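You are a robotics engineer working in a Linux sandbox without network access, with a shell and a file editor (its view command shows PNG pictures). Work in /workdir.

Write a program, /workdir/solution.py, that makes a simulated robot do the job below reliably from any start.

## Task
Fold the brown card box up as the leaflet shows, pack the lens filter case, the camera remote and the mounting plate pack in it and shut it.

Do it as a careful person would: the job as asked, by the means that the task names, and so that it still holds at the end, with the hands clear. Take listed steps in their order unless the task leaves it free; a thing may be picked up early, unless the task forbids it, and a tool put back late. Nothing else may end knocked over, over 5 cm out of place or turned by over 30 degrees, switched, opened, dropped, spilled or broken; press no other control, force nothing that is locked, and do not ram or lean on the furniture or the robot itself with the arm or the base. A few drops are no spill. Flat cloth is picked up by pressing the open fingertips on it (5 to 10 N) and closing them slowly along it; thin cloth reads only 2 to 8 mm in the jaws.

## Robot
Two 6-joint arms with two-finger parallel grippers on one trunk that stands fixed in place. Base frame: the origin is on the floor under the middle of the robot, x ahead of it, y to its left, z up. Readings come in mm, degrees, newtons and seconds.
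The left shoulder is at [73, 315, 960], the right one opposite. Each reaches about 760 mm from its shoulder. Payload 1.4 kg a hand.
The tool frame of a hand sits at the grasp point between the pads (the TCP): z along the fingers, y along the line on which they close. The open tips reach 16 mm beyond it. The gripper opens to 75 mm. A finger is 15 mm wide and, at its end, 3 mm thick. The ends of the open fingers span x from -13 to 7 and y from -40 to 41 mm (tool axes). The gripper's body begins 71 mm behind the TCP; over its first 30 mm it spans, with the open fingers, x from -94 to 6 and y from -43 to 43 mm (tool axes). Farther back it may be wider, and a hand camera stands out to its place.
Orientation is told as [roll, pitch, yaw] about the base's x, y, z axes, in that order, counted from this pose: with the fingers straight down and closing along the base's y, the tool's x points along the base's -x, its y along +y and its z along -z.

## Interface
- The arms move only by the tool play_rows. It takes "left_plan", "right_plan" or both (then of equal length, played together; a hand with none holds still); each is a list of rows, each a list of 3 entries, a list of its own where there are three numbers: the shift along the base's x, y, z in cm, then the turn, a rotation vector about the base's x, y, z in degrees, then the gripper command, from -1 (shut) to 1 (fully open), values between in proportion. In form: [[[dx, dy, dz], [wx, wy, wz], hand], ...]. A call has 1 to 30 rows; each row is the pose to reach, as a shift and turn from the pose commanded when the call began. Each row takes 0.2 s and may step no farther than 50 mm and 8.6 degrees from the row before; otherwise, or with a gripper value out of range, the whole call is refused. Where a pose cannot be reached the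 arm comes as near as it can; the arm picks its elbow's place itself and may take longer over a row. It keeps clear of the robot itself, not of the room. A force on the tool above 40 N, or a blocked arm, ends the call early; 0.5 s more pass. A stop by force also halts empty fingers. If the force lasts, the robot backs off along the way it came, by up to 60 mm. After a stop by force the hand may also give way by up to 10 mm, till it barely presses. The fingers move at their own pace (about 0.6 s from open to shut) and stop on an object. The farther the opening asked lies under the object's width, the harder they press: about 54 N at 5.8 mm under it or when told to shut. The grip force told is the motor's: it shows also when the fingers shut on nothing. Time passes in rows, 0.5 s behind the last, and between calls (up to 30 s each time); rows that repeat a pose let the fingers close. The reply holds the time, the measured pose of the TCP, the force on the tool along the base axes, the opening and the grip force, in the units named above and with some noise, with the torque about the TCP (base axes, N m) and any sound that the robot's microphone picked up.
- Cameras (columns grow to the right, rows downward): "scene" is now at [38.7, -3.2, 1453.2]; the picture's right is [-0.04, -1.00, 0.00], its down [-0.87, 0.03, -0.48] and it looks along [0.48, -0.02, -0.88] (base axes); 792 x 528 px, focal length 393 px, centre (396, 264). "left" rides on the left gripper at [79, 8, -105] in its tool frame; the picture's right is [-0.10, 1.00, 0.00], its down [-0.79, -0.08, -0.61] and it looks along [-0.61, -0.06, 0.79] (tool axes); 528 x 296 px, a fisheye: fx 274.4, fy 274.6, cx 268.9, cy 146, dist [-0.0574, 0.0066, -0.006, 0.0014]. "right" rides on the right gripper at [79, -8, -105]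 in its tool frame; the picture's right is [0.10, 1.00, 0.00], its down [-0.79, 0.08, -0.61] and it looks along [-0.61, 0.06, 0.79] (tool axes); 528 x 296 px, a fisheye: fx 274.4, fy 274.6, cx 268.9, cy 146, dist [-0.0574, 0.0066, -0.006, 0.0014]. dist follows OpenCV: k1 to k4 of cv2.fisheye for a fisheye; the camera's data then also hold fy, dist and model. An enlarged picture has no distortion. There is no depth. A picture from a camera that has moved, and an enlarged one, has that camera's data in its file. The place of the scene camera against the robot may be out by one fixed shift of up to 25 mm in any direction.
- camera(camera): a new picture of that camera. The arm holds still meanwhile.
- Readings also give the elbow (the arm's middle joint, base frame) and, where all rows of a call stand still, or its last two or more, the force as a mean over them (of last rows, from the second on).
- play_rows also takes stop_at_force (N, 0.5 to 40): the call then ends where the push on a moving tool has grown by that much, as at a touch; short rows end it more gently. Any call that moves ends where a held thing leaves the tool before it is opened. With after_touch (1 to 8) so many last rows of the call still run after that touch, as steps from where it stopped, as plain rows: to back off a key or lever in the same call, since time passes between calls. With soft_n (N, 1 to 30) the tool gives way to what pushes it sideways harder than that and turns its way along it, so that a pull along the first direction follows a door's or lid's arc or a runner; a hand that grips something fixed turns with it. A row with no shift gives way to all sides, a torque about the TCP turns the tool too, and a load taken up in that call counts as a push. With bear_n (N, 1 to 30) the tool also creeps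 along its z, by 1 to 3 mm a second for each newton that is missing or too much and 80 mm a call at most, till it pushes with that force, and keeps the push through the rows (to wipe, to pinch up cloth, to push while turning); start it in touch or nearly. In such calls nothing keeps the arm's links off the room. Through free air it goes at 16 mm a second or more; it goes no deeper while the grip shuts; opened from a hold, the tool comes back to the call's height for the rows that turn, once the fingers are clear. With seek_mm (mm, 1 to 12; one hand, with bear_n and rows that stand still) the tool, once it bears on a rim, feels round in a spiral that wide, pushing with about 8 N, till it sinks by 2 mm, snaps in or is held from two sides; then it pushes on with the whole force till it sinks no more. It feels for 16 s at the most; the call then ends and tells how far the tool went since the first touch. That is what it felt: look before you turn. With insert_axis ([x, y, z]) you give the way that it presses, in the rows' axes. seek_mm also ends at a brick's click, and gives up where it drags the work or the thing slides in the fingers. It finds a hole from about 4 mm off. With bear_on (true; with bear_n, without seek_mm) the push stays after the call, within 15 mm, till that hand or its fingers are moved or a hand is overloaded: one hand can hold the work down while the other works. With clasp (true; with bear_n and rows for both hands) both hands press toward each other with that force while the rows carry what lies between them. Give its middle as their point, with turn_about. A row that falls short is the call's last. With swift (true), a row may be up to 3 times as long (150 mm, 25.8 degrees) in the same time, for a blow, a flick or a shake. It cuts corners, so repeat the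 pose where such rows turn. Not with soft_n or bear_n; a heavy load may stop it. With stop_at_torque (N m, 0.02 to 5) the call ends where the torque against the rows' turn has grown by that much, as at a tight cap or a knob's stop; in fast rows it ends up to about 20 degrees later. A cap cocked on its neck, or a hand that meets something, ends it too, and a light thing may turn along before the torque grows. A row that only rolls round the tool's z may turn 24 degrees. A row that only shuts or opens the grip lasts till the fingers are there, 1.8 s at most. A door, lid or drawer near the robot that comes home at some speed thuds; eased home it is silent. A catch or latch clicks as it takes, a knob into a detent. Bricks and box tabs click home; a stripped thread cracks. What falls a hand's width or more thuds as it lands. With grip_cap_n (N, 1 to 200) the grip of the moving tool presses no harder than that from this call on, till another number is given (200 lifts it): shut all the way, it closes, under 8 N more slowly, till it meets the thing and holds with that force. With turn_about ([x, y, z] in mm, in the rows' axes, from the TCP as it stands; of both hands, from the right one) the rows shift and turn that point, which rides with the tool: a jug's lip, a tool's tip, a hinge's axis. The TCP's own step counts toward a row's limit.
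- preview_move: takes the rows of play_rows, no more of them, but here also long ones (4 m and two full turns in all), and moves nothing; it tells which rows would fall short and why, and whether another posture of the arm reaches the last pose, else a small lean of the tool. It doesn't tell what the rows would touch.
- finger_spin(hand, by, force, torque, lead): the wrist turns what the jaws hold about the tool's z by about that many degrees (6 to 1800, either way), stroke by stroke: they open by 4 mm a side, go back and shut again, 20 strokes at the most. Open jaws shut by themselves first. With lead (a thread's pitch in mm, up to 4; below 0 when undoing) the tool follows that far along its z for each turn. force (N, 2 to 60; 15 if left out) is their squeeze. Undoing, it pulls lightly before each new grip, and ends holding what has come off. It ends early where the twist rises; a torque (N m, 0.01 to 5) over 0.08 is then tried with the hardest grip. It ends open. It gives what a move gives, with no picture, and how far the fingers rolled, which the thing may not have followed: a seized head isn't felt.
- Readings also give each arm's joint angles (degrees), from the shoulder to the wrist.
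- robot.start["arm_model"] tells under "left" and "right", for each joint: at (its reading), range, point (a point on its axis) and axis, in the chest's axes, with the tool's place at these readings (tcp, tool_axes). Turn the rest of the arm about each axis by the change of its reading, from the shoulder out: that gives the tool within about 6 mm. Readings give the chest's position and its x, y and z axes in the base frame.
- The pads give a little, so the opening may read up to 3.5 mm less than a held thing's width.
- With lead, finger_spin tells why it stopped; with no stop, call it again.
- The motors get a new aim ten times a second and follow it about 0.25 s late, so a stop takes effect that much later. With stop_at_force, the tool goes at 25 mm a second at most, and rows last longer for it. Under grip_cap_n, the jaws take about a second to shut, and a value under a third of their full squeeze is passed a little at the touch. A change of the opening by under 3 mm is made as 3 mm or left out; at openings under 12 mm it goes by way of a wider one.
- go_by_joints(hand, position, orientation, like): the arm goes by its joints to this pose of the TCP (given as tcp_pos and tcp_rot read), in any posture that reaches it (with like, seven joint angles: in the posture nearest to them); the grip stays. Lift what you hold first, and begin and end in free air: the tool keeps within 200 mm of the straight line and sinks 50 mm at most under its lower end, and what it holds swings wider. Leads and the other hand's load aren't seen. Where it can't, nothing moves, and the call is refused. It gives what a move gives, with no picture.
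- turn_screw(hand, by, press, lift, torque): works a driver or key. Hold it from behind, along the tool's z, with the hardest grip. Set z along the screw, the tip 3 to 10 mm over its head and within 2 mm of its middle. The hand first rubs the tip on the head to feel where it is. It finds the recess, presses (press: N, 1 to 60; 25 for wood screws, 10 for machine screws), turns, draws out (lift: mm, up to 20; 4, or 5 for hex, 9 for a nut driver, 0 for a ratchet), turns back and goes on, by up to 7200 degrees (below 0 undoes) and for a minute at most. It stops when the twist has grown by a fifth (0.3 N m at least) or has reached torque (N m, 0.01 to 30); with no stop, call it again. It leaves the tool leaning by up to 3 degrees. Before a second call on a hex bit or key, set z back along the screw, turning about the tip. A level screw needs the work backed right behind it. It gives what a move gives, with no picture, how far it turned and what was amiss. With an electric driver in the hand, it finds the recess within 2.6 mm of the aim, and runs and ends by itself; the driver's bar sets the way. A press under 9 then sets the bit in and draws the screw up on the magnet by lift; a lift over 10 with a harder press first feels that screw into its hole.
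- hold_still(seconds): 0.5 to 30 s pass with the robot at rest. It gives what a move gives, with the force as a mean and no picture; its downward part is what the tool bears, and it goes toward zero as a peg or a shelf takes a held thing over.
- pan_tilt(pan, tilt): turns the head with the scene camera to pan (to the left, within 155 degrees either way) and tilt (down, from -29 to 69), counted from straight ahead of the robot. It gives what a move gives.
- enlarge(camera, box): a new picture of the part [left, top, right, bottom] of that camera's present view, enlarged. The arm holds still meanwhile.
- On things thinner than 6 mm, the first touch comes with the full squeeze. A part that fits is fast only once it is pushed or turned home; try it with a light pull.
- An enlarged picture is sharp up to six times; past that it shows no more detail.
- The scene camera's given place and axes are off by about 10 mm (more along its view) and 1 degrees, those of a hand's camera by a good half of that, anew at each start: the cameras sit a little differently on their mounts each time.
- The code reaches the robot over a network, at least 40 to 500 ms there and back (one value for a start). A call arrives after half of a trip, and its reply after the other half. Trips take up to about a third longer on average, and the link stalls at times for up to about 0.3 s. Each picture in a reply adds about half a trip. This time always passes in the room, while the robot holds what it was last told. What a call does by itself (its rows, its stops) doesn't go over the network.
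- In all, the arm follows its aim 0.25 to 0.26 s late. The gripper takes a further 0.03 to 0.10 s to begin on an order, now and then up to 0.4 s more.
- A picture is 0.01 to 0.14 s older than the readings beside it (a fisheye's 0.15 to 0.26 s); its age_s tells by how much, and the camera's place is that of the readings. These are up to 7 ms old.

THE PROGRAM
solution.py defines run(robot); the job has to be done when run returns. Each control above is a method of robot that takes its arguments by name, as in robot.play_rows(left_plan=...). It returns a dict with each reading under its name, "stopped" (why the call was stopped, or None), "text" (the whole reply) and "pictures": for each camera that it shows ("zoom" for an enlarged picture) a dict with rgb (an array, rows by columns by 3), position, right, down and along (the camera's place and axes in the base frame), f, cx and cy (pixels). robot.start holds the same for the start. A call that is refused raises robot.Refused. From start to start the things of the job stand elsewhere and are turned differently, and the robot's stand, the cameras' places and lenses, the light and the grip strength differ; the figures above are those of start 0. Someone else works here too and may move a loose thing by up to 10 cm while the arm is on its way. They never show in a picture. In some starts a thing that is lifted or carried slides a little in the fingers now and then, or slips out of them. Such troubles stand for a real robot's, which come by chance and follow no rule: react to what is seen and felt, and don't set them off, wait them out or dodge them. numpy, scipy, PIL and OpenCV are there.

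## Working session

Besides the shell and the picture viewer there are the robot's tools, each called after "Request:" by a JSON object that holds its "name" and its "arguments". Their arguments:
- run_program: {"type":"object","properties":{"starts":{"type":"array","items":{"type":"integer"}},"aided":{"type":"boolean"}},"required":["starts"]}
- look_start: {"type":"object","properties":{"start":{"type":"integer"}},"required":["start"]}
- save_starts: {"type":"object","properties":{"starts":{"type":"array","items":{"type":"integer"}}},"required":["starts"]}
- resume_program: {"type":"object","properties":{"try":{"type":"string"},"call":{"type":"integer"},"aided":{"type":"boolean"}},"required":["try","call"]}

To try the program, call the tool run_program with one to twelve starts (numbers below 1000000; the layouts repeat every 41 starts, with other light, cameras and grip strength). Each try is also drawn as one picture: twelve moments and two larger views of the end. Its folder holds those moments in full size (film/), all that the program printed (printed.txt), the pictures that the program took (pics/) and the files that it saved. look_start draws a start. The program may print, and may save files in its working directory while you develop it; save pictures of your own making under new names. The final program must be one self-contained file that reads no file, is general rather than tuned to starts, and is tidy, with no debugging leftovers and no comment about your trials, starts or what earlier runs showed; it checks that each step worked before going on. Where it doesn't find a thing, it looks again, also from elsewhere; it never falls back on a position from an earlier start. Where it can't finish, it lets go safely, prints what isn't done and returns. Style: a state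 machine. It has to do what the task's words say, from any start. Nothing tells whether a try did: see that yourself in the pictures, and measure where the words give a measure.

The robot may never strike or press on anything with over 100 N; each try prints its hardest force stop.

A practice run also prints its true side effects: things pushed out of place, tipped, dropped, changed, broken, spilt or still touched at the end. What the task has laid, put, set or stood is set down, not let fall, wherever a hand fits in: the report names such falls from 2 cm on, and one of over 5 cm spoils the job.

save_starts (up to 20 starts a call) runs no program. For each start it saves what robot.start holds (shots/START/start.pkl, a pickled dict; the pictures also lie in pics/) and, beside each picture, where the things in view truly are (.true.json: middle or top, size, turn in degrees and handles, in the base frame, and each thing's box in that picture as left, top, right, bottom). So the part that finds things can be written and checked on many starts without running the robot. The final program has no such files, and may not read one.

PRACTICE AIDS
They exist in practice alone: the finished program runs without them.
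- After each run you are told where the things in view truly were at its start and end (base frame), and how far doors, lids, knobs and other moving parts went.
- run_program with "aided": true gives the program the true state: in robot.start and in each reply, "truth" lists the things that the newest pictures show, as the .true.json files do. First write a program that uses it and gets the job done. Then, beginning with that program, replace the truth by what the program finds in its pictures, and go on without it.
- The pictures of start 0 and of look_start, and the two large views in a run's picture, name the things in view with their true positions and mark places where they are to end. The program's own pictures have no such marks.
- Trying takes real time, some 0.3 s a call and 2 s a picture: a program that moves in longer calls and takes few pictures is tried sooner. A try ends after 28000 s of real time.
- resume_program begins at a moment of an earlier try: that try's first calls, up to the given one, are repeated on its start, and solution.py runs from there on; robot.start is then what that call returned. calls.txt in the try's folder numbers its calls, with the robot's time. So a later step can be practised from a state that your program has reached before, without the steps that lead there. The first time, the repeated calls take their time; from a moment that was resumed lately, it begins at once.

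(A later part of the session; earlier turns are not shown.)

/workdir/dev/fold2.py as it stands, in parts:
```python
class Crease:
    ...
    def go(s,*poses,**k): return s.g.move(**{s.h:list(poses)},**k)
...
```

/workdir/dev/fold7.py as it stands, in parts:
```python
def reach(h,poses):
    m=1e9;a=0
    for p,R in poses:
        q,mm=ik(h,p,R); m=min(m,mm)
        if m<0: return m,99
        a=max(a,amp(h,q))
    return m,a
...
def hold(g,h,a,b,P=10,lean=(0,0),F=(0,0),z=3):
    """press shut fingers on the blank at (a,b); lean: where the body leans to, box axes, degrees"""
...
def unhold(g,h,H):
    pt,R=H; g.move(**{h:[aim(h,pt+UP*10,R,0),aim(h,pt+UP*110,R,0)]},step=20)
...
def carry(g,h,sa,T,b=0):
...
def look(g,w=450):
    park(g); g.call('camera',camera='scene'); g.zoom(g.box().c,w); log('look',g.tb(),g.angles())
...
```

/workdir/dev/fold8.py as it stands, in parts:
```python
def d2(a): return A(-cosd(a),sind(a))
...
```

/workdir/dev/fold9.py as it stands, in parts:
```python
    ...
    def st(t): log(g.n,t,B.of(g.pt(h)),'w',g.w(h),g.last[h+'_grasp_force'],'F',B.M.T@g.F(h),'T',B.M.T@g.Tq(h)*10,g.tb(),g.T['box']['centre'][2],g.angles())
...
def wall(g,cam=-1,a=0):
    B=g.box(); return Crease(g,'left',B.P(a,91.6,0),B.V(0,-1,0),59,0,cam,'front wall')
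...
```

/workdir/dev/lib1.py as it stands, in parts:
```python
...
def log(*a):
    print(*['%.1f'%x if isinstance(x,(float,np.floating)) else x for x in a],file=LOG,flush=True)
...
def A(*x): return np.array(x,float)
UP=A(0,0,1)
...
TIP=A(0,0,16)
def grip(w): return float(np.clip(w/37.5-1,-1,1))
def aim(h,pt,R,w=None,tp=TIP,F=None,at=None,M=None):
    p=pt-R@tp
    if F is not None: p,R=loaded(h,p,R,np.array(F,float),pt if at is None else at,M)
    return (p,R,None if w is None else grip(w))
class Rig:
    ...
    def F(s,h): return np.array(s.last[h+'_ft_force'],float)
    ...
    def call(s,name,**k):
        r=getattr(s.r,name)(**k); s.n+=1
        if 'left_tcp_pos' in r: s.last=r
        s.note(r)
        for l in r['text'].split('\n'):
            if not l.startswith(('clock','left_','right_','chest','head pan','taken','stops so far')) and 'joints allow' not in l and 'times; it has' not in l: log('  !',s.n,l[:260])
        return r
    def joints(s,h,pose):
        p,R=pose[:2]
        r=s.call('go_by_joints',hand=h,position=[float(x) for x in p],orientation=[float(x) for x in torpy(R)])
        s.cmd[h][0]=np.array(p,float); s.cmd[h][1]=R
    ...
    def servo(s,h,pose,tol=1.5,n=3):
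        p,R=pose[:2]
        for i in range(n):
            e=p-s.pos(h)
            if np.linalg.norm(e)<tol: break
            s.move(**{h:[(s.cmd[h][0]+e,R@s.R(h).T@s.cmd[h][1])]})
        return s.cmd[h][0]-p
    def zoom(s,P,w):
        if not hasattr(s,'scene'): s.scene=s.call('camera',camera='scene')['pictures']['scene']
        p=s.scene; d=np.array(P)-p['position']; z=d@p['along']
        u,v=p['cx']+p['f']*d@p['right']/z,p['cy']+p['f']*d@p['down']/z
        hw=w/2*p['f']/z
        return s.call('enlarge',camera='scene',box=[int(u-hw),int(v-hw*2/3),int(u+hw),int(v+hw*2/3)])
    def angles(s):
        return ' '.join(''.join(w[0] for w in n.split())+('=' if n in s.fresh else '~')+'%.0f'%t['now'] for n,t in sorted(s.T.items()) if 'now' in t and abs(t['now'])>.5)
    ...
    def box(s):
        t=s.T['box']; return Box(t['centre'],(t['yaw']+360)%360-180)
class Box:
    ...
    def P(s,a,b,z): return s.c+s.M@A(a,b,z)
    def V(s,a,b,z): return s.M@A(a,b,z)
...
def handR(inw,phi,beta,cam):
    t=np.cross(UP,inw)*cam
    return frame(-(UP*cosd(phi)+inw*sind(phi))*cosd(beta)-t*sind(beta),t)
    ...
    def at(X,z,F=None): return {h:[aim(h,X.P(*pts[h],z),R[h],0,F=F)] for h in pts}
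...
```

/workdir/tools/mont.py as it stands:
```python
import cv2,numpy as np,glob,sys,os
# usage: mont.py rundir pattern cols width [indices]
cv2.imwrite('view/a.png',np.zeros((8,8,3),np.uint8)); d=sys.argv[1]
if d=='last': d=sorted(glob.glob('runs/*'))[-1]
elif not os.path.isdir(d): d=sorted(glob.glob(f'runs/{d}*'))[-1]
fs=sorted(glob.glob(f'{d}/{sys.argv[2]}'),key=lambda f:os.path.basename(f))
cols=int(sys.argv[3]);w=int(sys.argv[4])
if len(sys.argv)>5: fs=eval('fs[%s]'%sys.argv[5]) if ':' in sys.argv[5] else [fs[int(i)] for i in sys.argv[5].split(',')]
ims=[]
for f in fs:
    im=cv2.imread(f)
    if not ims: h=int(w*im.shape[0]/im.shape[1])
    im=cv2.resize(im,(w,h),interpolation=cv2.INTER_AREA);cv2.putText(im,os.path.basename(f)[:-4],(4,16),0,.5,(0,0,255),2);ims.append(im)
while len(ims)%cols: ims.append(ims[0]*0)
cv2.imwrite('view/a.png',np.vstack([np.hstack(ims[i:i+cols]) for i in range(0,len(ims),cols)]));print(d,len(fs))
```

Request:
{"name": "resume_program", "arguments": {"try": "054_start14", "call": 356, "aided": true}}

```text
start 14: the program ran to its end; ended at 635 s after 37 calls; force stops 0; side effects: none; picture: runs/055_start14/film.png
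truly, at the start (base frame, mm): brown card box middle [355.0, 134.0, 741.0], turned -170.0 degrees; lens filter case middle [676.0, 185.0, 748.0], turned 150.0 degrees; brown card box inside top [356.0, 132.0, 743.0], turned -170.0 degrees; camera remote middle [378.0, 469.0, 748.0], turned -31.0 degrees; mounting plate pack middle [622.0, -454.0, 748.0], turned -9.0 degrees; brown card box right back ear middle [257.0, -4.0, 741.0], turned to 0.0 degrees (shut 90.0, open 0.0); brown card box front wall middle [334.0, 253.0, 741.0], turned to -0.0 degrees (shut 90.0, open 0.0); brown card box right lid wing middle [290.0, -123.0, 741.0], turned to 0.0 degrees (shut 90.0, open 0.0); brown card box wall top middle [328.0, 285.0, 741.0], turned to -0.0 degrees (shut 90.0, open 0.0); brown card box back wall middle [377.0, 14.0, 741.0], turned to -0.0 degrees (shut 90.0, open 0.0); brown card box inner wall middle [322.0, 317.0, 741.0], turned to -0.0 degrees (shut 90.0, open 0.0); brown card box right front ear middle [215.0, 228.0, 741.0], turned to -0.0 degrees (shut 90.0, open 0.0); brown card box lid middle [397.0, -100.0, 741.0], turned to 0.0 degrees (shut 90.0, open 0.0); brown card box left front ear middle [453.0, 271.0, 741.0], turned to -0.0 degrees (shut 90.0, open 0.0); brown card box right side middle [236.0, 112.0, 741.0], turned to 0.0 degrees (shut 90.0, open 0.0); brown card box left side middle [474.0, 155.0, 741.0], turned to 0.0 degrees (shut 90.0, open 0.0)
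truly, at the end (base frame, mm): brown card box middle [491.0, 59.0, 742.0], turned 161.0 degrees; lens filter case middle [676.0, 185.0, 748.0], turned 150.0 degrees; brown card box inside top [490.0, 57.0, 743.0], turned 161.0 degrees; camera remote middle [378.0, 469.0, 748.0], turned -31.0 degrees; mounting plate pack middle [622.0, -454.0, 748.0], turned -9.0 degrees; brown card box lid flap middle [386.0, -245.0, 766.0], turned to 95.6 degrees (shut 90.0, open 0.0); brown card box right lid wing middle [333.0, -142.0, 764.0], turned to 97.1 degrees (shut 90.0, open 0.0); brown card box lid middle [414.0, -165.0, 741.0], turned to 0.0 degrees (shut 90.0, open 0.0); brown card box left lid wing middle [492.0, -196.0, 765.0], turned to 96.6 degrees (shut 90.0, open 0.0)
truly, parts that move: brown card box right back ear turns from 90 (shut) to 0 (open) degrees: 0 at the start, 0 to 86 on the way, 85.6 at the end; brown card box front wall turns from 90 (shut) to 0 (open) degrees: -0 at the start, -0 to 89.6 on the way, 89.6 at the end; brown card box right lid wing turns from 90 (shut) to 0 (open) degrees: 0 at the start, 0 to 163.8 on the way, 97.1 at the end; brown card box wall top turns from 90 (shut) to 0 (open) degrees: -0 at the start, -0 to 83.8 on the way, 83.4 at the end; brown card box back wall turns from 90 (shut) to 0 (open) degrees: -0 at the start, -0.2 to -0 on the way, -0 at the end; brown card box inner wall turns from 90 (shut) to 0 (open) degrees: -0 at the start, -0 to 95.8 on the way, 95.8 at the end; brown card box right front ear turns from 90 (shut) to 0 (open) degrees: -0 at the start, -0 to 89.6 on the way, 89.6 at the end; brown card box lid turns from 90 (shut) to 0 (open) degrees: 0 at the start, 0 to 1.4 on the way, 0 at the end
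iw~96 lbe~86 llw=97 ls~89 lf=96 rbe~86 rfe=90 rlw=97 rs~90 wt~83
```

```bash
cd /workdir; cat > dev/fold10.py <<'E'
def tailpt(c4,c5,s,d): return A(0,1.5)+59.1*d2(c4)+s*d2(c4+c5)+d*d2(c4+c5+90)
def tail(g,a=0):
    B=g.box(); return Crease(g,'right',B.P(a,-91.6,0),B.V(0,1,0),59,0,1,'back wall')
def tp(s,T,ph,w,F=(0,0)): return aim(s.h,s.at(*T)+s.bias,handR(s.inw,ph,s.beta,s.cam),w,TIP,s.inw*F[0]+UP*F[1],s.at(*T))
def backwall(g,top=50):
    s=tail(g); f=g.T['lid flap']['now']; B=g.box()
    H=hold(g,'left',0,25,12,(0,15))
    def p(th,r,w,F=0): return tp(s,tailpt(th,0,173,0)+r*d2(th+f),th+f-90,w,F*d2(th+90))
    log('reach',[reach('right',[p(t,28,0)[:2]]) for t in(0,25,top)])
    g.joints('right',p(0,90,40)); s.go(p(0,70,40),hold=1); s.bias=g.servo('right',p(0,70,40),n=1)
    s.go(p(0,26,40),hold=1); s.go(p(0,26,0),hold=2,grip_cap_n=200); s.st('grip')
    for tt in((5,10,15,20),(30,40,top)):
        s.go(*[p(t,26,0,1.5) for t in tt],step=25); s.st('lift')
    g.zoom(B.P(0,-100,60),600)
    r=(top-14)*.6
    s.go(*[p(t,26,0) for t in np.linspace(top,r,4)[1:]],step=25); s.go((None,None,grip(30)),p(r,85,30)); s.st('free')
    c=g.T['back wall']['now']; e=tailpt(c,0,173,0)
    log('reach',[reach('right',[tp(s,x,-45,0)[:2]]) for x in(e+A(-30,-30),tailpt(90,0,145,0),tailpt(90,45,145,0),tailpt(90,90,145,0))])
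    s.go(tp(s,e+A(-40,80),0,0),tp(s,e+A(-50,0),-45,0),tp(s,e+A(-10,-35),-45,0),hold=1); s.st('behind')
    def q(c4,c5,F): return tp(s,tailpt(c4,c5,145,-4-28*max(0,np.tan(np.radians(50-c4-c5)))),-45,0,F*d2(c4+c5+90))
    for cc in((c,30,40,50),(60,70,80,90)):
        s.go(*[q(x,0,1.2) for x in cc],step=25); s.st('push')
    s.go(q(90,4,1.5),hold=20); s.st('held'); g.zoom(B.P(0,-100,60),600)
    s.go(*[q(x,0,0) for x in(80,70,60,50,40)]); s.st('back')
    s.go(tp(s,tailpt(45,0,230,-30),-30,0))
    unhold(g,'left',H); look(g,700)
E
cat > dev/e21.py <<'E'
def run(robot):
    g=Rig(robot); g.call('camera',camera='scene')
    try:
        carry(g,'left',-1,Box((410,130),0)); look(g,700)
        backwall(g)
    except robot.Refused as e: log('REFUSED',e)
    print(g.angles())
E
sed -i 's/dev\/fold9.py/dev\/fold9.py dev\/fold10.py/' tools/mk; tools/mk dev/e21.py; tail -1 runs/055_start14/calls.txt
```

```text
393 634.9 s enlarge
```

Request:
{"name": "resume_program", "arguments": {"try": "055_start14", "call": 393, "aided": true}}

```text
start 14: the program crashed; ended at 635 s after 1 calls; force stops 0; side effects: none; picture: runs/056_start14/film.png
truly, at the start (base frame, mm): brown card box middle [355.0, 134.0, 741.0], turned -170.0 degrees; lens filter case middle [676.0, 185.0, 748.0], turned 150.0 degrees; brown card box inside top [356.0, 132.0, 743.0], turned -170.0 degrees; camera remote middle [378.0, 469.0, 748.0], turned -31.0 degrees; mounting plate pack middle [622.0, -454.0, 748.0], turned -9.0 degrees; brown card box right back ear middle [257.0, -4.0, 741.0], turned to 0.0 degrees (shut 90.0, open 0.0); brown card box front wall middle [334.0, 253.0, 741.0], turned to -0.0 degrees (shut 90.0, open 0.0); brown card box right lid wing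 middle [290.0, -123.0, 741.0], turned to 0.0 degrees (shut 90.0, open 0.0); brown card box wall top middle [328.0, 285.0, 741.0], turned to -0.0 degrees (shut 90.0, open 0.0); brown card box back wall middle [377.0, 14.0, 741.0], turned to -0.0 degrees (shut 90.0, open 0.0); brown card box inner wall middle [322.0, 317.0, 741.0], turned to -0.0 degrees (shut 90.0, open 0.0); brown card box right front ear middle [215.0, 228.0, 741.0], turned to -0.0 degrees (shut 90.0, open 0.0); brown card box lid middle [397.0, -100.0, 741.0], turned to 0.0 degrees (shut 90.0, open 0.0); brown card box left front ear middle [453.0, 271.0, 741.0], turned to -0.0 degrees (shut 90.0, open 0.0); brown card box right side middle [236.0, 112.0, 741.0], turned to 0.0 degrees (shut 90.0, open 0.0); brown card box left side middle [474.0, 155.0, 741.0], turned to 0.0 degrees (shut 90.0, open 0.0)
truly, at the end (base frame, mm): brown card box middle [491.0, 59.0, 742.0], turned 161.0 degrees; lens filter case middle [676.0, 185.0, 748.0], turned 150.0 degrees; brown card box inside top [490.0, 57.0, 743.0], turned 161.0 degrees; camera remote middle [378.0, 469.0, 748.0], turned -31.0 degrees; mounting plate pack middle [622.0, -454.0, 748.0], turned -9.0 degrees; brown card box lid flap middle [386.0, -245.0, 766.0], turned to 95.6 degrees (shut 90.0, open 0.0); brown card box right lid wing middle [333.0, -142.0, 764.0], turned to 97.1 degrees (shut 90.0, open 0.0); brown card box lid middle [414.0, -165.0, 741.0], turned to 0.0 degrees (shut 90.0, open 0.0); brown card box left lid wing middle [492.0, -196.0, 765.0], turned to 96.6 degrees (shut 90.0, open 0.0)
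truly, parts that move: brown card box right back ear turns from 90 (shut) to 0 (open) degrees: 0 at the start, 0 to 85.6 on the way, 85.6 at the end; brown card box front wall turns from 90 (shut) to 0 (open) degrees: -0 at the start, -0 to -0 on the way, -0 at the end; brown card box right lid wing turns from 90 (shut) to 0 (open) degrees: 0 at the start, 0 to 163.8 on the way, 97.1 at the end; brown card box wall top turns from 90 (shut) to 0 (open) degrees: -0 at the start, -0 to 83.5 on the way, 83.4 at the end; brown card box back wall turns from 90 (shut) to 0 (open) degrees: -0 at the start, -0.1 to -0 on the way, -0 at the end; brown card box inner wall turns from 90 (shut) to 0 (open) degrees: -0 at the start, -0 to 95.8 on the way, 95.8 at the end; brown card box right front ear turns from 90 (shut) to 0 (open) degrees: -0 at the start, -0 to -0 on the way, -0 at the end; brown card box lid turns from 90 (shut) to 0 (open) degrees: 0 at the start, 0 to 0 on the way, 0 at the end
Traceback (most recent call last):
  File "solution.py", line 832, in run
    carry(g,'left',-1,Box((410,130),0)); look(g,700)
    ~~~~~^^^^^^^^^^^^^^^^^^^^^^^^^^^^^^
  File "solution.py", line 403, in carry
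    B=g.box(); th=g.T[('left' if sa>0 else 'right')+' side']['now']
                  ~~~^^^^^^^^^^^^^^^^^^^^^^^^^^^^^^^^^^^^^^^
KeyError: 'right side'
```

```bash
cd /workdir; tools/R | sed -E 's/ (lbe|rbe|lfe|rfe|fw|iw|wt|ls|rs)[=~][0-9]+//g'; python3 tools/mont.py last 'pics/*zoom.png' 2 700 -4:
```

```text
runs/056_start14
394 635.1 s camera
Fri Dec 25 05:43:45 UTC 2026
runs/056_start14 1
```

```bash
cd /workdir; cat >> dev/fold10.py <<'E'
def seed(g,**k):
    for n,v in {'right side':89,'left side':89,'lid flap':96,'back wall':0,'lid':0}.items(): g.T.setdefault(n,{'now':v})
E
sed -i "s/g=Rig(robot); /g=Rig(robot); seed(g); /" dev/e21.py; tools/mk dev/e21.py
```

```text
(no output)
```

Request:
{"name": "resume_program", "arguments": {"try": "055_start14", "call": 393, "aided": true}}

```text
start 14: the program ran to its end; ended at 685 s after 35 calls; force stops 1, the hardest at 40 N; side effects: none; picture: runs/057_start14/film.png
truly, at the start (base frame, mm): brown card box middle [355.0, 134.0, 741.0], turned -170.0 degrees; lens filter case middle [676.0, 185.0, 748.0], turned 150.0 degrees; brown card box inside top [356.0, 132.0, 743.0], turned -170.0 degrees; camera remote middle [378.0, 469.0, 748.0], turned -31.0 degrees; mounting plate pack middle [622.0, -454.0, 748.0], turned -9.0 degrees; brown card box right back ear middle [257.0, -4.0, 741.0], turned to 0.0 degrees (shut 90.0, open 0.0); brown card box front wall middle [334.0, 253.0, 741.0], turned to -0.0 degrees (shut 90.0, open 0.0); brown card box right lid wing middle [290.0, -123.0, 741.0], turned to 0.0 degrees (shut 90.0, open 0.0); brown card box wall top middle [328.0, 285.0, 741.0], turned to -0.0 degrees (shut 90.0, open 0.0); brown card box back wall middle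 [377.0, 14.0, 741.0], turned to -0.0 degrees (shut 90.0, open 0.0); brown card box inner wall middle [322.0, 317.0, 741.0], turned to -0.0 degrees (shut 90.0, open 0.0); brown card box right front ear middle [215.0, 228.0, 741.0], turned to -0.0 degrees (shut 90.0, open 0.0); brown card box lid middle [397.0, -100.0, 741.0], turned to 0.0 degrees (shut 90.0, open 0.0); brown card box left front ear middle [453.0, 271.0, 741.0], turned to -0.0 degrees (shut 90.0, open 0.0); brown card box right side middle [236.0, 112.0, 741.0], turned to 0.0 degrees (shut 90.0, open 0.0); brown card box left side middle [474.0, 155.0, 741.0], turned to 0.0 degrees (shut 90.0, open 0.0)
truly, at the end (base frame, mm): brown card box middle [417.0, 126.0, 741.0], turned -180.0 degrees; lens filter case middle [676.0, 185.0, 748.0], turned 150.0 degrees; brown card box inside top [417.0, 125.0, 743.0], turned -180.0 degrees; camera remote middle [378.0, 469.0, 748.0], turned -31.0 degrees; mounting plate pack middle [622.0, -454.0, 748.0], turned -9.0 degrees; brown card box wall top middle [417.0, 215.0, 801.0], turned to 83.4 degrees (shut 90.0, open 0.0); brown card box front wall middle [417.0, 218.0, 771.0], turned to 89.6 degrees (shut 90.0, open 0.0); brown card box inner wall middle [417.0, 211.0, 772.0], turned to 95.9 degrees (shut 90.0, open 0.0); brown card box lid flap middle [418.0, -195.0, 766.0], turned to 95.6 degrees (shut 90.0, open 0.0); brown card box right side middle [326.0, 126.0, 771.0], turned to 90.2 degrees (shut 90.0, open 0.0); brown card box right lid wing middle [333.0, -115.0, 765.0], turned to 97.0 degrees (shut 90.0, open 0.0)
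truly, parts that move: brown card box right back ear turns from 90 (shut) to 0 (open) degrees: 0 at the start, 0 to 85.6 on the way, 85.6 at the end; brown card box front wall turns from 90 (shut) to 0 (open) degrees: -0 at the start, -0 to 89.6 on the way, 89.6 at the end; brown card box right lid wing turns from 90 (shut) to 0 (open) degrees: 0 at the start, 0 to 97.1 on the way, 97 at the end; brown card box wall top turns from 90 (shut) to 0 (open) degrees: -0 at the start, -0 to 83.4 on the way, 83.4 at the end; brown card box back wall turns from 90 (shut) to 0 (open) degrees: -0 at the start, -0 to 0.5 on the way, 0.4 at the end; brown card box inner wall turns from 90 (shut) to 0 (open) degrees: -0 at the start, -0 to 95.9 on the way, 95.9 at the end; brown card box right front ear turns from 90 (shut) to 0 (open) degrees: -0 at the start, -0 to -0 on the way, -0 at the end; brown card box lid turns from 90 (shut) to 0 (open) degrees: 0 at the start, -0.6 to 11.7 on the way, -0.5 at the end
fw=90 iw=96 lbe~86 llw~97 ls~89 lf=96 rbe~86 rlw=97 rs=90 wt=83
```

```bash
cd /workdir; cat > tools/S <<'E'
#!/bin/bash
cd /workdir; tools/R $1 | sed -E 's/ (lbe|rbe|lfe|rfe|fw|iw|wt|ls|rs)[=~][0-9]+//g'
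E
chmod +x tools/S; tools/S; python3 tools/mont.py last 'pics/*zoom.png' 2 700 -4:
```

```text
runs/057_start14
carry (15.0, (1, 0))
carried [417.0, 127.0] y0 t0 llw=97 lf~96 rlw=97
look [417.0, 127.0] y0 t0 llw~97 lf=96 rlw=97
hold left 180 [-1.5 28.1 -0.7] [-2.1  0.  10.1]
reach [(np.float64(39.94095307316862), np.float64(9.022826878689436)), (np.float64(0.7334720649241149), np.float64(14.539545006080386)), (np.float64(-69.00491096814392), 99)]
18 grip [-226.5   -0.2   26.4] [-228.6   -0.3   26.5] phi 4.7 w 2.1 gf 53.8 F [0.8 1.3 0.5] T -0.02 [417.0, 126.0] y0 t0 llw=97 lf=95 rlw=97
19 lift [-202.5    3.5  101.2] [-204.4    3.4  102. ] phi 23.4 w 2.1 gf 53.0 F [-2.2  3.3 -2. ] T -0.10 [417.0, 126.0] y0 t0 llw=97 l=9 lf=93 rlw=97
  ! 20 right hand out of reach, approached as far as the arm can: row 2 (row 2: joint 4 at its end (1 is at the shoulder); short by 17.0 mm and 4.0 degrees)
20 lift [-191.5    2.6  117.5] [-193.4    2.6  118.6] phi 29.4 w 2.1 gf 52.9 F [-2.1  2.9 -1.5] T -0.13 [417.0, 126.0] y0 t0 llw=97 l=12 lf=93 rlw=97
  ! 22 right hand out of reach, approached as far as the arm can: row 1 (row 1: joint 4 at its end (1 is at the shoulder); short by 20.0 mm and 5.0 degrees)
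  ! 23 right hand out of reach, approached as far as the arm can: row 2 (row 2: joint 4 at its end (1 is at the shoulder); short by 19.0 mm and 1.0 degrees)
23 free [-180.1   -4.3  114.3] [-205.9   -4.1  129.5] phi 30.4 w 30.0 gf 0.1 F [ 0.4 -1.9  0. ] T -0.06 [417.0, 126.0] y0 t0 llw=97 l=-1 lf=94 rlw=97
reach [(np.float64(43.57409197027331), np.float64(8.64920457491858)), (np.float64(44.787641700818725), np.float64(10.381890225539076)), (np.float64(49.90633497239031), np.float64(12.385234259967163)), (np.float64(43.56911399805057
24 behind [-266.5   -0.2   -2.4] [-266.5   -0.2   -2.4] phi -44.7 w 0.0 gf 39.5 F [-12.8   0.1  14.2] T 0.02 [417.0, 126.0] y0 t0 llw=97 l=-1 lf=94 rlw~97
  ! 25 stopped in row 2 (right hand): the force on the tool passed its limit at 40 N (the readings are from after the stop); the commanded pose is now the measured one
25 push [-262.    -1.3    4.2] [-262.    -1.3    4.2] phi -46.0 w 0.0 gf 0.1 F [-0.9 -0.9  0.5] T -0.03 [417.0, 126.0] y0 t0 llw=97 l=-1 lf=94 rlw=97
26 push [ -6.1   0.9 200.1] [ -6.1   0.9 200.1] phi -44.9 w 0.0 gf 0.1 F [-1.3  4.3 -1.3] T -0.02 [417.0, 126.0] y0 t0 llw=97 lf~94 rlw=97
27 held [  5.6   2.  200.3] [  5.6   2.  200.3] phi -44.9 w 0.0 gf 0.1 F [0.6 1.  0.7] T -0.03 [417.0, 126.0] y0 t0 llw=97 lf~94 rlw=97
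29 back [-165.5   -1.2  118.8] [-165.5   -1.2  118.8] phi -43.6 w 0.0 gf 0.1 F [ 0.2 -0.5  0.9] T 0.01 [417.0, 126.0] y0 t0 llw=97 lf=96 rlw=97
look [417.0, 126.0] y0 t0 llw~97 lf=96 rlw=97
428 684.8 s enlarge
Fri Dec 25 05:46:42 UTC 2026
runs/057_start14 4
```

```bash
cd /workdir; cat >> dev/fold10.py <<'E'
def choose(s,poses,betas=(0,10,-10,20,-20,30,-30,40,-40),cams=(1,-1),wb=.15):
    o=[]
    for s.cam in cams:
        for s.beta in betas:
            m,a=reach(s.h,[p[:2] for p in poses()]); o.append((abs(s.beta)*wb+min(a,30)+max(0,15-m)*.5,s.cam,s.beta,m,a))
    _,s.cam,s.beta,m,a=min(o); log('choose',s.cam,s.beta,m,a); return m
def backwall(g,top=55):
    s=tail(g); f=g.T['lid flap']['now']; B=g.box()
    H=hold(g,'left',0,25,12,(0,15))
    def p(th,r,w,F=0): c5=min(th*.42,8); return tp(s,tailpt(th-c5,c5,173,0)+r*d2(th+f),th+f-90-th*.12,w,F*d2(th+90))
    choose(s,lambda:[p(0,80,0),p(0,26,0),p(25,26,0),p(top,26,0),p(20,75,0)])
    g.joints('right',p(0,80,40)); s.go(p(0,70,40),hold=1); s.bias=g.servo('right',p(0,70,40),n=1)
    s.go(p(0,26,40),hold=1); s.go(p(0,26,0),hold=2,grip_cap_n=200); s.st('grip')
    for tt in((5,10,15,20),(30,40,top)):
        s.go(*[p(t,26,0,1.5) for t in tt],step=25,hold=1); s.st('lift')
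    g.zoom(B.P(0,-100,60),600)
    r=(top-8-14)*.55
    s.go(*[p(t,26,0) for t in np.linspace(top,r,4)[1:]],step=25); s.go((None,None,grip(30)),p(r,75,30)); s.st('free')
    g.call('camera',camera='scene')
    c=r; e=tailpt(c,0,173,0); up=p(r,75,0)
    def q(c4,c5,F): return tp(s,tailpt(c4,c5,145,-4-28*max(0,np.tan(np.radians(50-c4-c5)))),-45,0,F*d2(c4+c5+90))
    choose(s,lambda:[tp(s,e+A(-10,-35),-45,0),q(50,0,0),q(90,0,0)],cams=(s.cam,))
    s.go(tp(s,e+A(-40,70),0,0),tp(s,e+A(-50,0),-45,0),tp(s,e+A(-10,-35),-45,0),hold=1); s.st('behind')
    for cc in((c,30,40,50),(60,70,80,90)):
        s.go(*[q(x,0,1.2) for x in cc],step=25); s.st('push')
    s.go(q(90,7,1.5),hold=20); s.st('held'); g.zoom(B.P(0,-100,60),600)
    s.go(*[q(x,0,0) for x in(80,70,60,50,40)]); s.st('back')
    s.go(tp(s,tailpt(45,0,200,-40),-45,0))
    unhold(g,'left',H); look(g,700)
E
cat > dev/e21.py <<'E'
def run(robot):
    g=Rig(robot); seed(g); g.call('camera',camera='scene')
    try:
        backwall(g)
    except robot.Refused as e: log('REFUSED',e)
    print(g.angles())
E
tools/mk dev/e21.py
```

```text
(no output)
```

Request:
{"name": "resume_program", "arguments": {"try": "057_start14", "call": 428, "aided": true}}

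```text
start 14: the program ran to its end; ended at 727 s after 28 calls; force stops 1, the hardest at 40 N; side effects: none; picture: runs/058_start14/film.png
truly, at the start (base frame, mm): brown card box middle [355.0, 134.0, 741.0], turned -170.0 degrees; lens filter case middle [676.0, 185.0, 748.0], turned 150.0 degrees; brown card box inside top [356.0, 132.0, 743.0], turned -170.0 degrees; camera remote middle [378.0, 469.0, 748.0], turned -31.0 degrees; mounting plate pack middle [622.0, -454.0, 748.0], turned -9.0 degrees; brown card box right back ear middle [257.0, -4.0, 741.0], turned to 0.0 degrees (shut 90.0, open 0.0); brown card box front wall middle [334.0, 253.0, 741.0], turned to -0.0 degrees (shut 90.0, open 0.0); brown card box right lid wing middle [290.0, -123.0, 741.0], turned to 0.0 degrees (shut 90.0, open 0.0); brown card box wall top middle [328.0, 285.0, 741.0], turned to -0.0 degrees (shut 90.0, open 0.0); brown card box back wall middle [377.0, 14.0, 741.0], turned to -0.0 degrees (shut 90.0, open 0.0); brown card box inner wall middle [322.0, 317.0, 741.0], turned to -0.0 degrees (shut 90.0, open 0.0); brown card box right front ear middle [215.0, 228.0, 741.0], turned to -0.0 degrees (shut 90.0, open 0.0); brown card box lid middle [397.0, -100.0, 741.0], turned to 0.0 degrees (shut 90.0, open 0.0); brown card box left front ear middle [453.0, 271.0, 741.0], turned to -0.0 degrees (shut 90.0, open 0.0); brown card box right side middle [236.0, 112.0, 741.0], turned to 0.0 degrees (shut 90.0, open 0.0); brown card box left side middle [474.0, 155.0, 741.0], turned to 0.0 degrees (shut 90.0, open 0.0)
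truly, at the end (base frame, mm): brown card box middle [418.0, 133.0, 741.0], turned -179.0 degrees; lens filter case middle [676.0, 185.0, 748.0], turned 150.0 degrees; brown card box inside top [418.0, 132.0, 743.0], turned -179.0 degrees; camera remote middle [378.0, 469.0, 748.0], turned -31.0 degrees; mounting plate pack middle [622.0, -454.0, 748.0], turned -9.0 degrees; brown card box wall top middle [417.0, 222.0, 801.0], turned to 83.3 degrees (shut 90.0, open 0.0); brown card box front wall middle [417.0, 225.0, 771.0], turned to 89.6 degrees (shut 90.0, open 0.0); brown card box inner wall middle [418.0, 218.0, 772.0], turned to 96.0 degrees (shut 90.0, open 0.0); brown card box lid flap middle [421.0, -115.0, 899.0], turned to 95.7 degrees (shut 90.0, open 0.0); brown card box right side middle [327.0, 132.0, 771.0], turned to 90.1 degrees (shut 90.0, open 0.0); brown card box right lid wing middle [336.0, -62.0, 840.0], turned to 97.0 degrees (shut 90.0, open 0.0)
truly, parts that move: brown card box right back ear turns from 90 (shut) to 0 (open) degrees: 0 at the start, 0 to 86.8 on the way, 86.7 at the end; brown card box front wall turns from 90 (shut) to 0 (open) degrees: -0 at the start, -0 to 89.6 on the way, 89.6 at the end; brown card box right lid wing turns from 90 (shut) to 0 (open) degrees: 0 at the start, 0 to 97.1 on the way, 97 at the end; brown card box wall top turns from 90 (shut) to 0 (open) degrees: -0 at the start, -0 to 83.4 on the way, 83.3 at the end; brown card box back wall turns from 90 (shut) to 0 (open) degrees: -0 at the start, -0 to 16.9 on the way, 16.9 at the end; brown card box inner wall turns from 90 (shut) to 0 (open) degrees: -0 at the start, -0 to 96 on the way, 96 at the end; brown card box right front ear turns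 from 90 (shut) to 0 (open) degrees: -0 at the start, -0 to -0 on the way, -0 at the end; brown card box lid turns from 90 (shut) to 0 (open) degrees: 0 at the start, -1.3 to 62.8 on the way, 29.3 at the end
bw~17 fw=90 iw=96 lbe~86 llw~96 ls~89 l~29 lf=96 rbe~87 rlw=97 rs=90 wt=83
```

```bash
cd /workdir; tools/S; python3 tools/mont.py last 'pics/*zoom.png' 3 600 -3:
```

```text
runs/058_start14
hold left 180 [-1.2 28.2 -0.7] [-0.7 -1.  10.9]
choose 1 40 6.7 13.2
9 grip [-224.7   -0.9   27.7] [-226.8   -0.9   27.9] phi 4.7 w 2.1 gf 52.9 F [ 0.   1.4 -0.4] T -0.01 [418.0, 126.0] y0 t0 llw=97 lf=95 rlw=97
10 lift [-205.2    0.6   92.7] [-207.2    0.6   93.5] phi 22.1 w 2.1 gf 52.9 F [-0.9  0.2 -1.7] T -0.05 [418.0, 126.0] y0 t0 llw=97 l=7 lf=94 rlw=97
11 lift [-118.4    4.7  194.8] [-119.6    4.7  196.5] phi 53.5 w 2.1 gf 52.7 F [-1.8  1.  -1.1] T -0.03 [418.0, 126.0] y0 t0 llw=97 l=12 lf=90 rlw=97
15 free [-180.     1.9  123.4] [-207.9    1.7  134.4] phi 21.6 w 30.0 gf 0.0 F [-1.3  0.8 -1.4] T 0.01 [418.0, 126.0] y0 t0 llw=97 l=-1 lf=96 rlw=97
choose 1 0 42.5 10.3
17 behind [-233.3   -1.4   39. ] [-233.3   -1.4   39. ] phi -44.7 w 0.0 gf 40.2 F [-0.2 -0.5  0. ] T 0.03 [418.0, 126.0] y0 t0 llw=97 l=-1 lf=96 rlw=97
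18 push [-140.8   -5.5  164.7] [-140.8   -5.5  164.7] phi -45.7 w 0.0 gf 40.0 F [-3.4  2.5  2.9] T 0.06 [418.0, 133.0] y1 t0 llw=96 l=38 lf=96 rlw=97
19 push [ -3.7   2.3 206.1] [ -3.7   2.3 206.1] phi -45.7 w 0.0 gf 39.6 F [-1.3  0.6 -1.9] T -0.02 [418.0, 133.0] y1 t0 llw=96 l=58 lf=96 rlw=97
20 held [ 14.8   2.8 205.4] [ 14.8   2.8 205.4] phi -45.6 w 0.0 gf 40.1 F [-1.1  1.4  0.2] T 0.02 [418.0, 133.0] y1 t0 llw=96 l=63 lf=96 rlw=97
22 back [-162.3   -0.3  125.8] [-162.3   -0.3  125.8] phi -44.8 w 0.0 gf 39.7 F [ 0.7 -0.8  0.3] T 0.02 [418.0, 133.0] y1 t0 llw=96 l=29 lf=96 rlw=97
look [418.0, 133.0] y1 t0 bw~17 llw~96 l~29 lf=96 rlw=97
456 726.7 s enlarge
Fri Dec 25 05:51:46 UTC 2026
runs/058_start14 3
```

View /workdir/view/a.png

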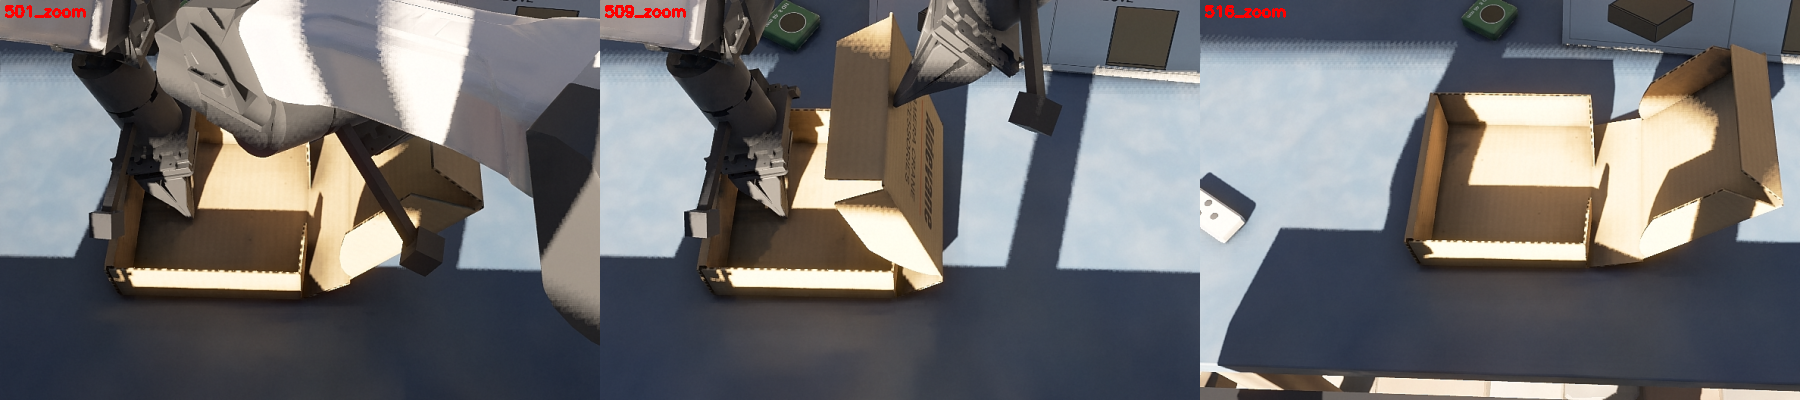

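```bash
cd /workdir; cat >> dev/fold10.py <<'E'
def back2(g,c4,c5):
    s=tail(g); B=g.box()
    H=hold(g,'left',0,25,12,(0,25))
    def q(c4,c5,F,ph=-65,d=-4): return tp(s,tailpt(c4,c5,40,d),ph,0,F*d2(c4+c5+90))
    choose(s,lambda:[q(c4,c5,0),q(90,c5,0),tp(s,A(-220,60),-65,0)])
    g.joints('right',tp(s,A(-240,130),-40,0))
    s.go(tp(s,A(-220,55),-65,0),hold=1); s.st('behind')
    s.go(q(c4,c5,0),step=25); s.st('touch')
    for cc in((30,40,50),(60,70,80,90)):
        s.go(*[q(x,c5,2) for x in cc],step=15); s.st('push')
    s.go(q(90,c5,3),hold=20); s.st('held'); g.zoom(B.P(0,-100,60),600)
    s.go(*[q(x,c5,0) for x in(80,70,60,50,40)],tp(s,A(-130,90),-55,0),tp(s,A(-160,200),-20,0)); s.st('back')
    unhold(g,'left',H); look(g,700)
def shut(g,c4,c5):
    s=tail(g); B=g.box(); f=wall(g,cam=-1)
    def stop(u,z,F=0): return tp(f,A(u,z),-28,0,(F,0))
    choose(f,lambda:[stop(-5,45),stop(-20,110)])
    g.joints('left',stop(-25,110)); f.go(stop(-15,45),hold=1); f.bias=g.servo('left',stop(-15,45),n=1); f.go(stop(-4,45))
    def q(c4,c5,r,ph,F,T=0): return tp(s,tailpt(c4,c5,r,-4),ph,0,F*d2(c4+c5+90)+T*d2(c4+c5))
    choose(s,lambda:[q(c4,c5,50,-55,0),q(90,c5,60,-50,0),q(90,60,100,-30,0),q(90,90,140,-10,0)])
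    g.joints('right',tp(s,A(-170,200),-20,0)); s.go(tp(s,A(-120,95),-55,0),q(c4,c5,50,-55,0)); s.st('behind')
    s.go(*[q(x,c5,55,-55,2) for x in np.linspace(c4,90,5)[1:]],step=15); s.st('up'); g.zoom(B.P(0,0,60),500)
    for cc in((40,48),(56,64),(70,),(76,),(82,),(90,)):
        s.go(*[q(90,x,np.interp(x,(30,70),(60,135)),np.interp(x,(30,90),(-50,-10)),np.interp(x,(30,70),(3.5,2.5)),1) for x in cc],step=12,hold=1); s.st('c5 %d'%cc[-1])
        if cc[-1] in(64,76,90): g.zoom(B.P(0,0,60),400)
    s.go(q(90,90,135,-10,8),hold=10); s.st('press'); g.zoom(B.P(0,0,60),400)
    s.go(q(90,90,135,-10,0),q(90,60,135,-10,0),step=8); s.st('off'); g.zoom(B.P(0,0,60),400)
    f.go(stop(-25,110)); look(g,400)
E
cat > dev/e22.py <<'E'
def run(robot):
    g=Rig(robot); seed(g); g.call('camera',camera='scene')
    try:
        back2(g,17,29)
        shut(g,48,29)
    except robot.Refused as e: log('REFUSED',e)
    print(g.angles())
E
tools/mk dev/e22.py
```

```text
(no output)
```

Request:
{"name": "resume_program", "arguments": {"try": "058_start14", "call": 456, "aided": true}}

```text
start 14: the program ran to its end; ended at 788 s after 44 calls; force stops 0; side effects: none; picture: runs/059_start14/film.png
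truly, at the start (base frame, mm): brown card box middle [355.0, 134.0, 741.0], turned -170.0 degrees; lens filter case middle [676.0, 185.0, 748.0], turned 150.0 degrees; brown card box inside top [356.0, 132.0, 743.0], turned -170.0 degrees; camera remote middle [378.0, 469.0, 748.0], turned -31.0 degrees; mounting plate pack middle [622.0, -454.0, 748.0], turned -9.0 degrees; brown card box right back ear middle [257.0, -4.0, 741.0], turned to 0.0 degrees (shut 90.0, open 0.0); brown card box front wall middle [334.0, 253.0, 741.0], turned to -0.0 degrees (shut 90.0, open 0.0); brown card box right lid wing middle [290.0, -123.0, 741.0], turned to 0.0 degrees (shut 90.0, open 0.0); brown card box wall top middle [328.0, 285.0, 741.0], turned to -0.0 degrees (shut 90.0, open 0.0); brown card box back wall middle [377.0, 14.0, 741.0], turned to -0.0 degrees (shut 90.0, open 0.0); brown card box inner wall middle [322.0, 317.0, 741.0], turned to -0.0 degrees (shut 90.0, open 0.0); brown card box right front ear middle [215.0, 228.0, 741.0], turned to -0.0 degrees (shut 90.0, open 0.0); brown card box lid middle [397.0, -100.0, 741.0], turned to 0.0 degrees (shut 90.0, open 0.0); brown card box left front ear middle [453.0, 271.0, 741.0], turned to -0.0 degrees (shut 90.0, open 0.0); brown card box right side middle [236.0, 112.0, 741.0], turned to 0.0 degrees (shut 90.0, open 0.0); brown card box left side middle [474.0, 155.0, 741.0], turned to 0.0 degrees (shut 90.0, open 0.0)
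truly, at the end (base frame, mm): brown card box middle [431.0, 142.0, 741.0], turned -176.0 degrees; lens filter case middle [676.0, 185.0, 748.0], turned 150.0 degrees; brown card box inside top [431.0, 140.0, 743.0], turned -176.0 degrees; camera remote middle [378.0, 469.0, 748.0], turned -31.0 degrees; mounting plate pack middle [622.0, -454.0, 748.0], turned -9.0 degrees; brown card box right front ear middle [363.0, 226.0, 771.0], turned to 89.6 degrees (shut 90.0, open 0.0); brown card box wall top middle [425.0, 230.0, 801.0], turned to 83.2 degrees (shut 90.0, open 0.0); brown card box front wall middle [425.0, 233.0, 771.0], turned to 89.6 degrees (shut 90.0, open 0.0); brown card box inner wall middle [425.0, 226.0, 772.0], turned to 96.0 degrees (shut 90.0, open 0.0); brown card box right side middle [340.0, 136.0, 771.0], turned to 90.0 degrees (shut 90.0, open 0.0)
truly, parts that move: brown card box right back ear turns from 90 (shut) to 0 (open) degrees: 0 at the start, 0 to 90 on the way, 90 at the end; brown card box front wall turns from 90 (shut) to 0 (open) degrees: -0 at the start, -0 to 89.6 on the way, 89.6 at the end; brown card box right lid wing turns from 90 (shut) to 0 (open) degrees: 0 at the start, 0 to 97 on the way, 96.9 at the end; brown card box wall top turns from 90 (shut) to 0 (open) degrees: -0 at the start, -0 to 83.4 on the way, 83.2 at the end; brown card box back wall turns from 90 (shut) to 0 (open) degrees: -0 at the start, -0 to 90.4 on the way, 88.5 at the end; brown card box inner wall turns from 90 (shut) to 0 (open) degrees: -0 at the start, -0 to 96 on the way, 96 at the end; brown card box right front ear turns from 90 (shut) to 0 (open) degrees: -0 at the start, -0 to 89.6 on the way, 89.6 at the end; brown card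 box lid turns from 90 (shut) to 0 (open) degrees: 0 at the start, -1.3 to 72.2 on the way, 64.4 at the end
bw~88 fw=90 iw=96 lbe~90 llw~96 ls~89 l~64 lf~95 rbe~90 rfe=90 rlw~97 rs=90 wt=83
```

```bash
cd /workdir; tools/S; python3 tools/mont.py last 'pics/*zoom.png' 3 600 -9:
```

```text
runs/059_start14
hold left 180 [ 6.4 29.5  2.2] [-2.2 -0.3 13. ]
choose 1 0 23.9 9.7
6 behind [-220.4    0.9   56.3] [-220.4    0.9   56.3] phi -64.8 w 0.0 gf 39.8 F [0.5 1.8 0. ] T 0.04 [420.0, 135.0] y0 t2 bw=17 llw=96 l=29 lf=96 rlw~97
7 touch [-87.8   0.8  43.4] [-87.8   0.8  43.4] phi -65.1 w 0.0 gf 40.0 F [-0.6 -2.7 -0.2] T -0.01 [421.0, 135.0] y0 t2 bw=17 llw=96 l=29 lf=96 rlw=97
8 push [-49.3   2.9  82.7] [-49.3   2.9  82.7] phi -65.2 w 0.0 gf 39.9 F [-1.7 -2.  -2.4] T -0.04 [421.0, 135.0] y-1 t1 bw=37 llw=96 l=43 lf~96 rlw=97
9 push [15.   1.4 98.1] [15.   1.4 98.1] phi -64.7 w 0.0 gf 39.8 F [-2.   0.3  0.8] T 0.04 [420.0, 136.0] y-1 t1 bw=75 llw=96 l=53 lf~96 rlw=97
10 held [16.5  1.8 97.6] [16.5  1.8 97.6] phi -64.8 w 0.0 gf 40.2 F [-2.6  1.3  2.9] T 0.02 [421.0, 136.0] y-1 t1 bw=76 llw=96 l=53 lf~96 rlw=97
13 back [-160.3    0.3  202.5] [-160.3    0.3  202.5] phi -20.5 w 0.0 gf 39.5 F [-0.3  3.2 -0.2] T -0.04 [421.0, 136.0] y-1 t1 bw=33 llw=96 l=31 lf=96 rlw~97
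look [421.0, 136.0] y-1 t0 bw~33 llw~96 l~31 lf~96 rlw~97
choose -1 0 29.1 9.0
choose 1 40 33.2 14.5
24 behind [-57.2  -1.   94.4] [-57.2  -1.   94.4] phi -54.8 w 0.0 gf 40.3 F [-1.8  0.1 -1.9] T -0.00 [421.0, 137.0] y-1 t0 bw=40 llw=96 l=33 lf=96 rlw=97
25 up [ 23.8   2.2 113.2] [ 23.8   2.2 113.2] phi -55.5 w 0.0 gf 39.7 F [-1.3  1.1  1.3] T -0.00 [421.0, 137.0] y-1 t0 bw=81 llw=96 l=49 lf=96 rlw=97
27 c5 48 [ 70.1   7.9 123. ] [ 70.1   7.9 123. ] phi -38.8 w 0.0 gf 39.4 F [-1.3  1.4  0.4] T 0.03 [419.0, 138.0] y-2 t0 bw=90 llw=96 l=54 lf=96 rlw=97
28 c5 64 [110.7   5.9 113.2] [110.7   5.9 113.2] phi -27.2 w 0.0 gf 39.7 F [-4.7  2.4 -0.8] T 0.00 [420.0, 138.0] y-1 t0 bw=90 llw=96 l=70 lf=96 rlw=97
30 c5 70 [122.5   1.7 112.3] [122.5   1.7 112.3] phi -23.0 w 0.0 gf 40.1 F [-3.7  1.6  1.7] T 0.02 [423.0, 140.0] y0 t0 bw=90 llw=96 l=72 lf=96 rlw=97
31 c5 76 [126.4  -2.4 111.5] [126.4  -2.4 111.5] phi -19.4 w 0.0 gf 40.3 F [-5.7  1.9  4.4] T 0.05 [429.0, 142.0] y2 t0 bw=90 llw=96 l=72 lf=96 rlw=97
33 c5 82 [130.   -6.8 110.4] [130.   -6.8 110.4] phi -15.8 w 0.0 gf 40.4 F [-4.9  2.9  7.2] T 0.10 [434.0, 145.0] y5 t0 bw=90 llw=96 l=72 lf=96 rlw=97
34 c5 90 [142.5 -19.8 113. ] [142.5 -19.8 113. ] phi -13.4 w 0.0 gf 40.1 F [-4.1 -0.4  8.4] T 0.10 [434.0, 145.0] y5 t0 bw=90 llw=96 l=72 lf=96 rlw=97
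36 press [125.5 -28.  104.4] [125.5 -28.  104.4] phi -10.7 w 0.0 gf 39.7 F [-2.7 -1.1 14.6] T 0.03 [434.0, 145.0] y5 t0 bw=90 llw=96 l=72 lf=95 rlw=97
38 off [114.3  -1.5 129.6] [114.3  -1.5 129.6] phi -9.7 w 0.0 gf 39.9 F [ 2.4 -1.4  0.1] T -0.02 [431.0, 142.0] y4 t0 bw=88 llw=96 l=64 lf=95 rlw=97
look [431.0, 142.0] y4 t0 bw~88 llw~96 l~64 lf~95 rlw~97
500 787.5 s enlarge
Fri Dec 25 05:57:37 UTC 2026
runs/059_start14 9
```

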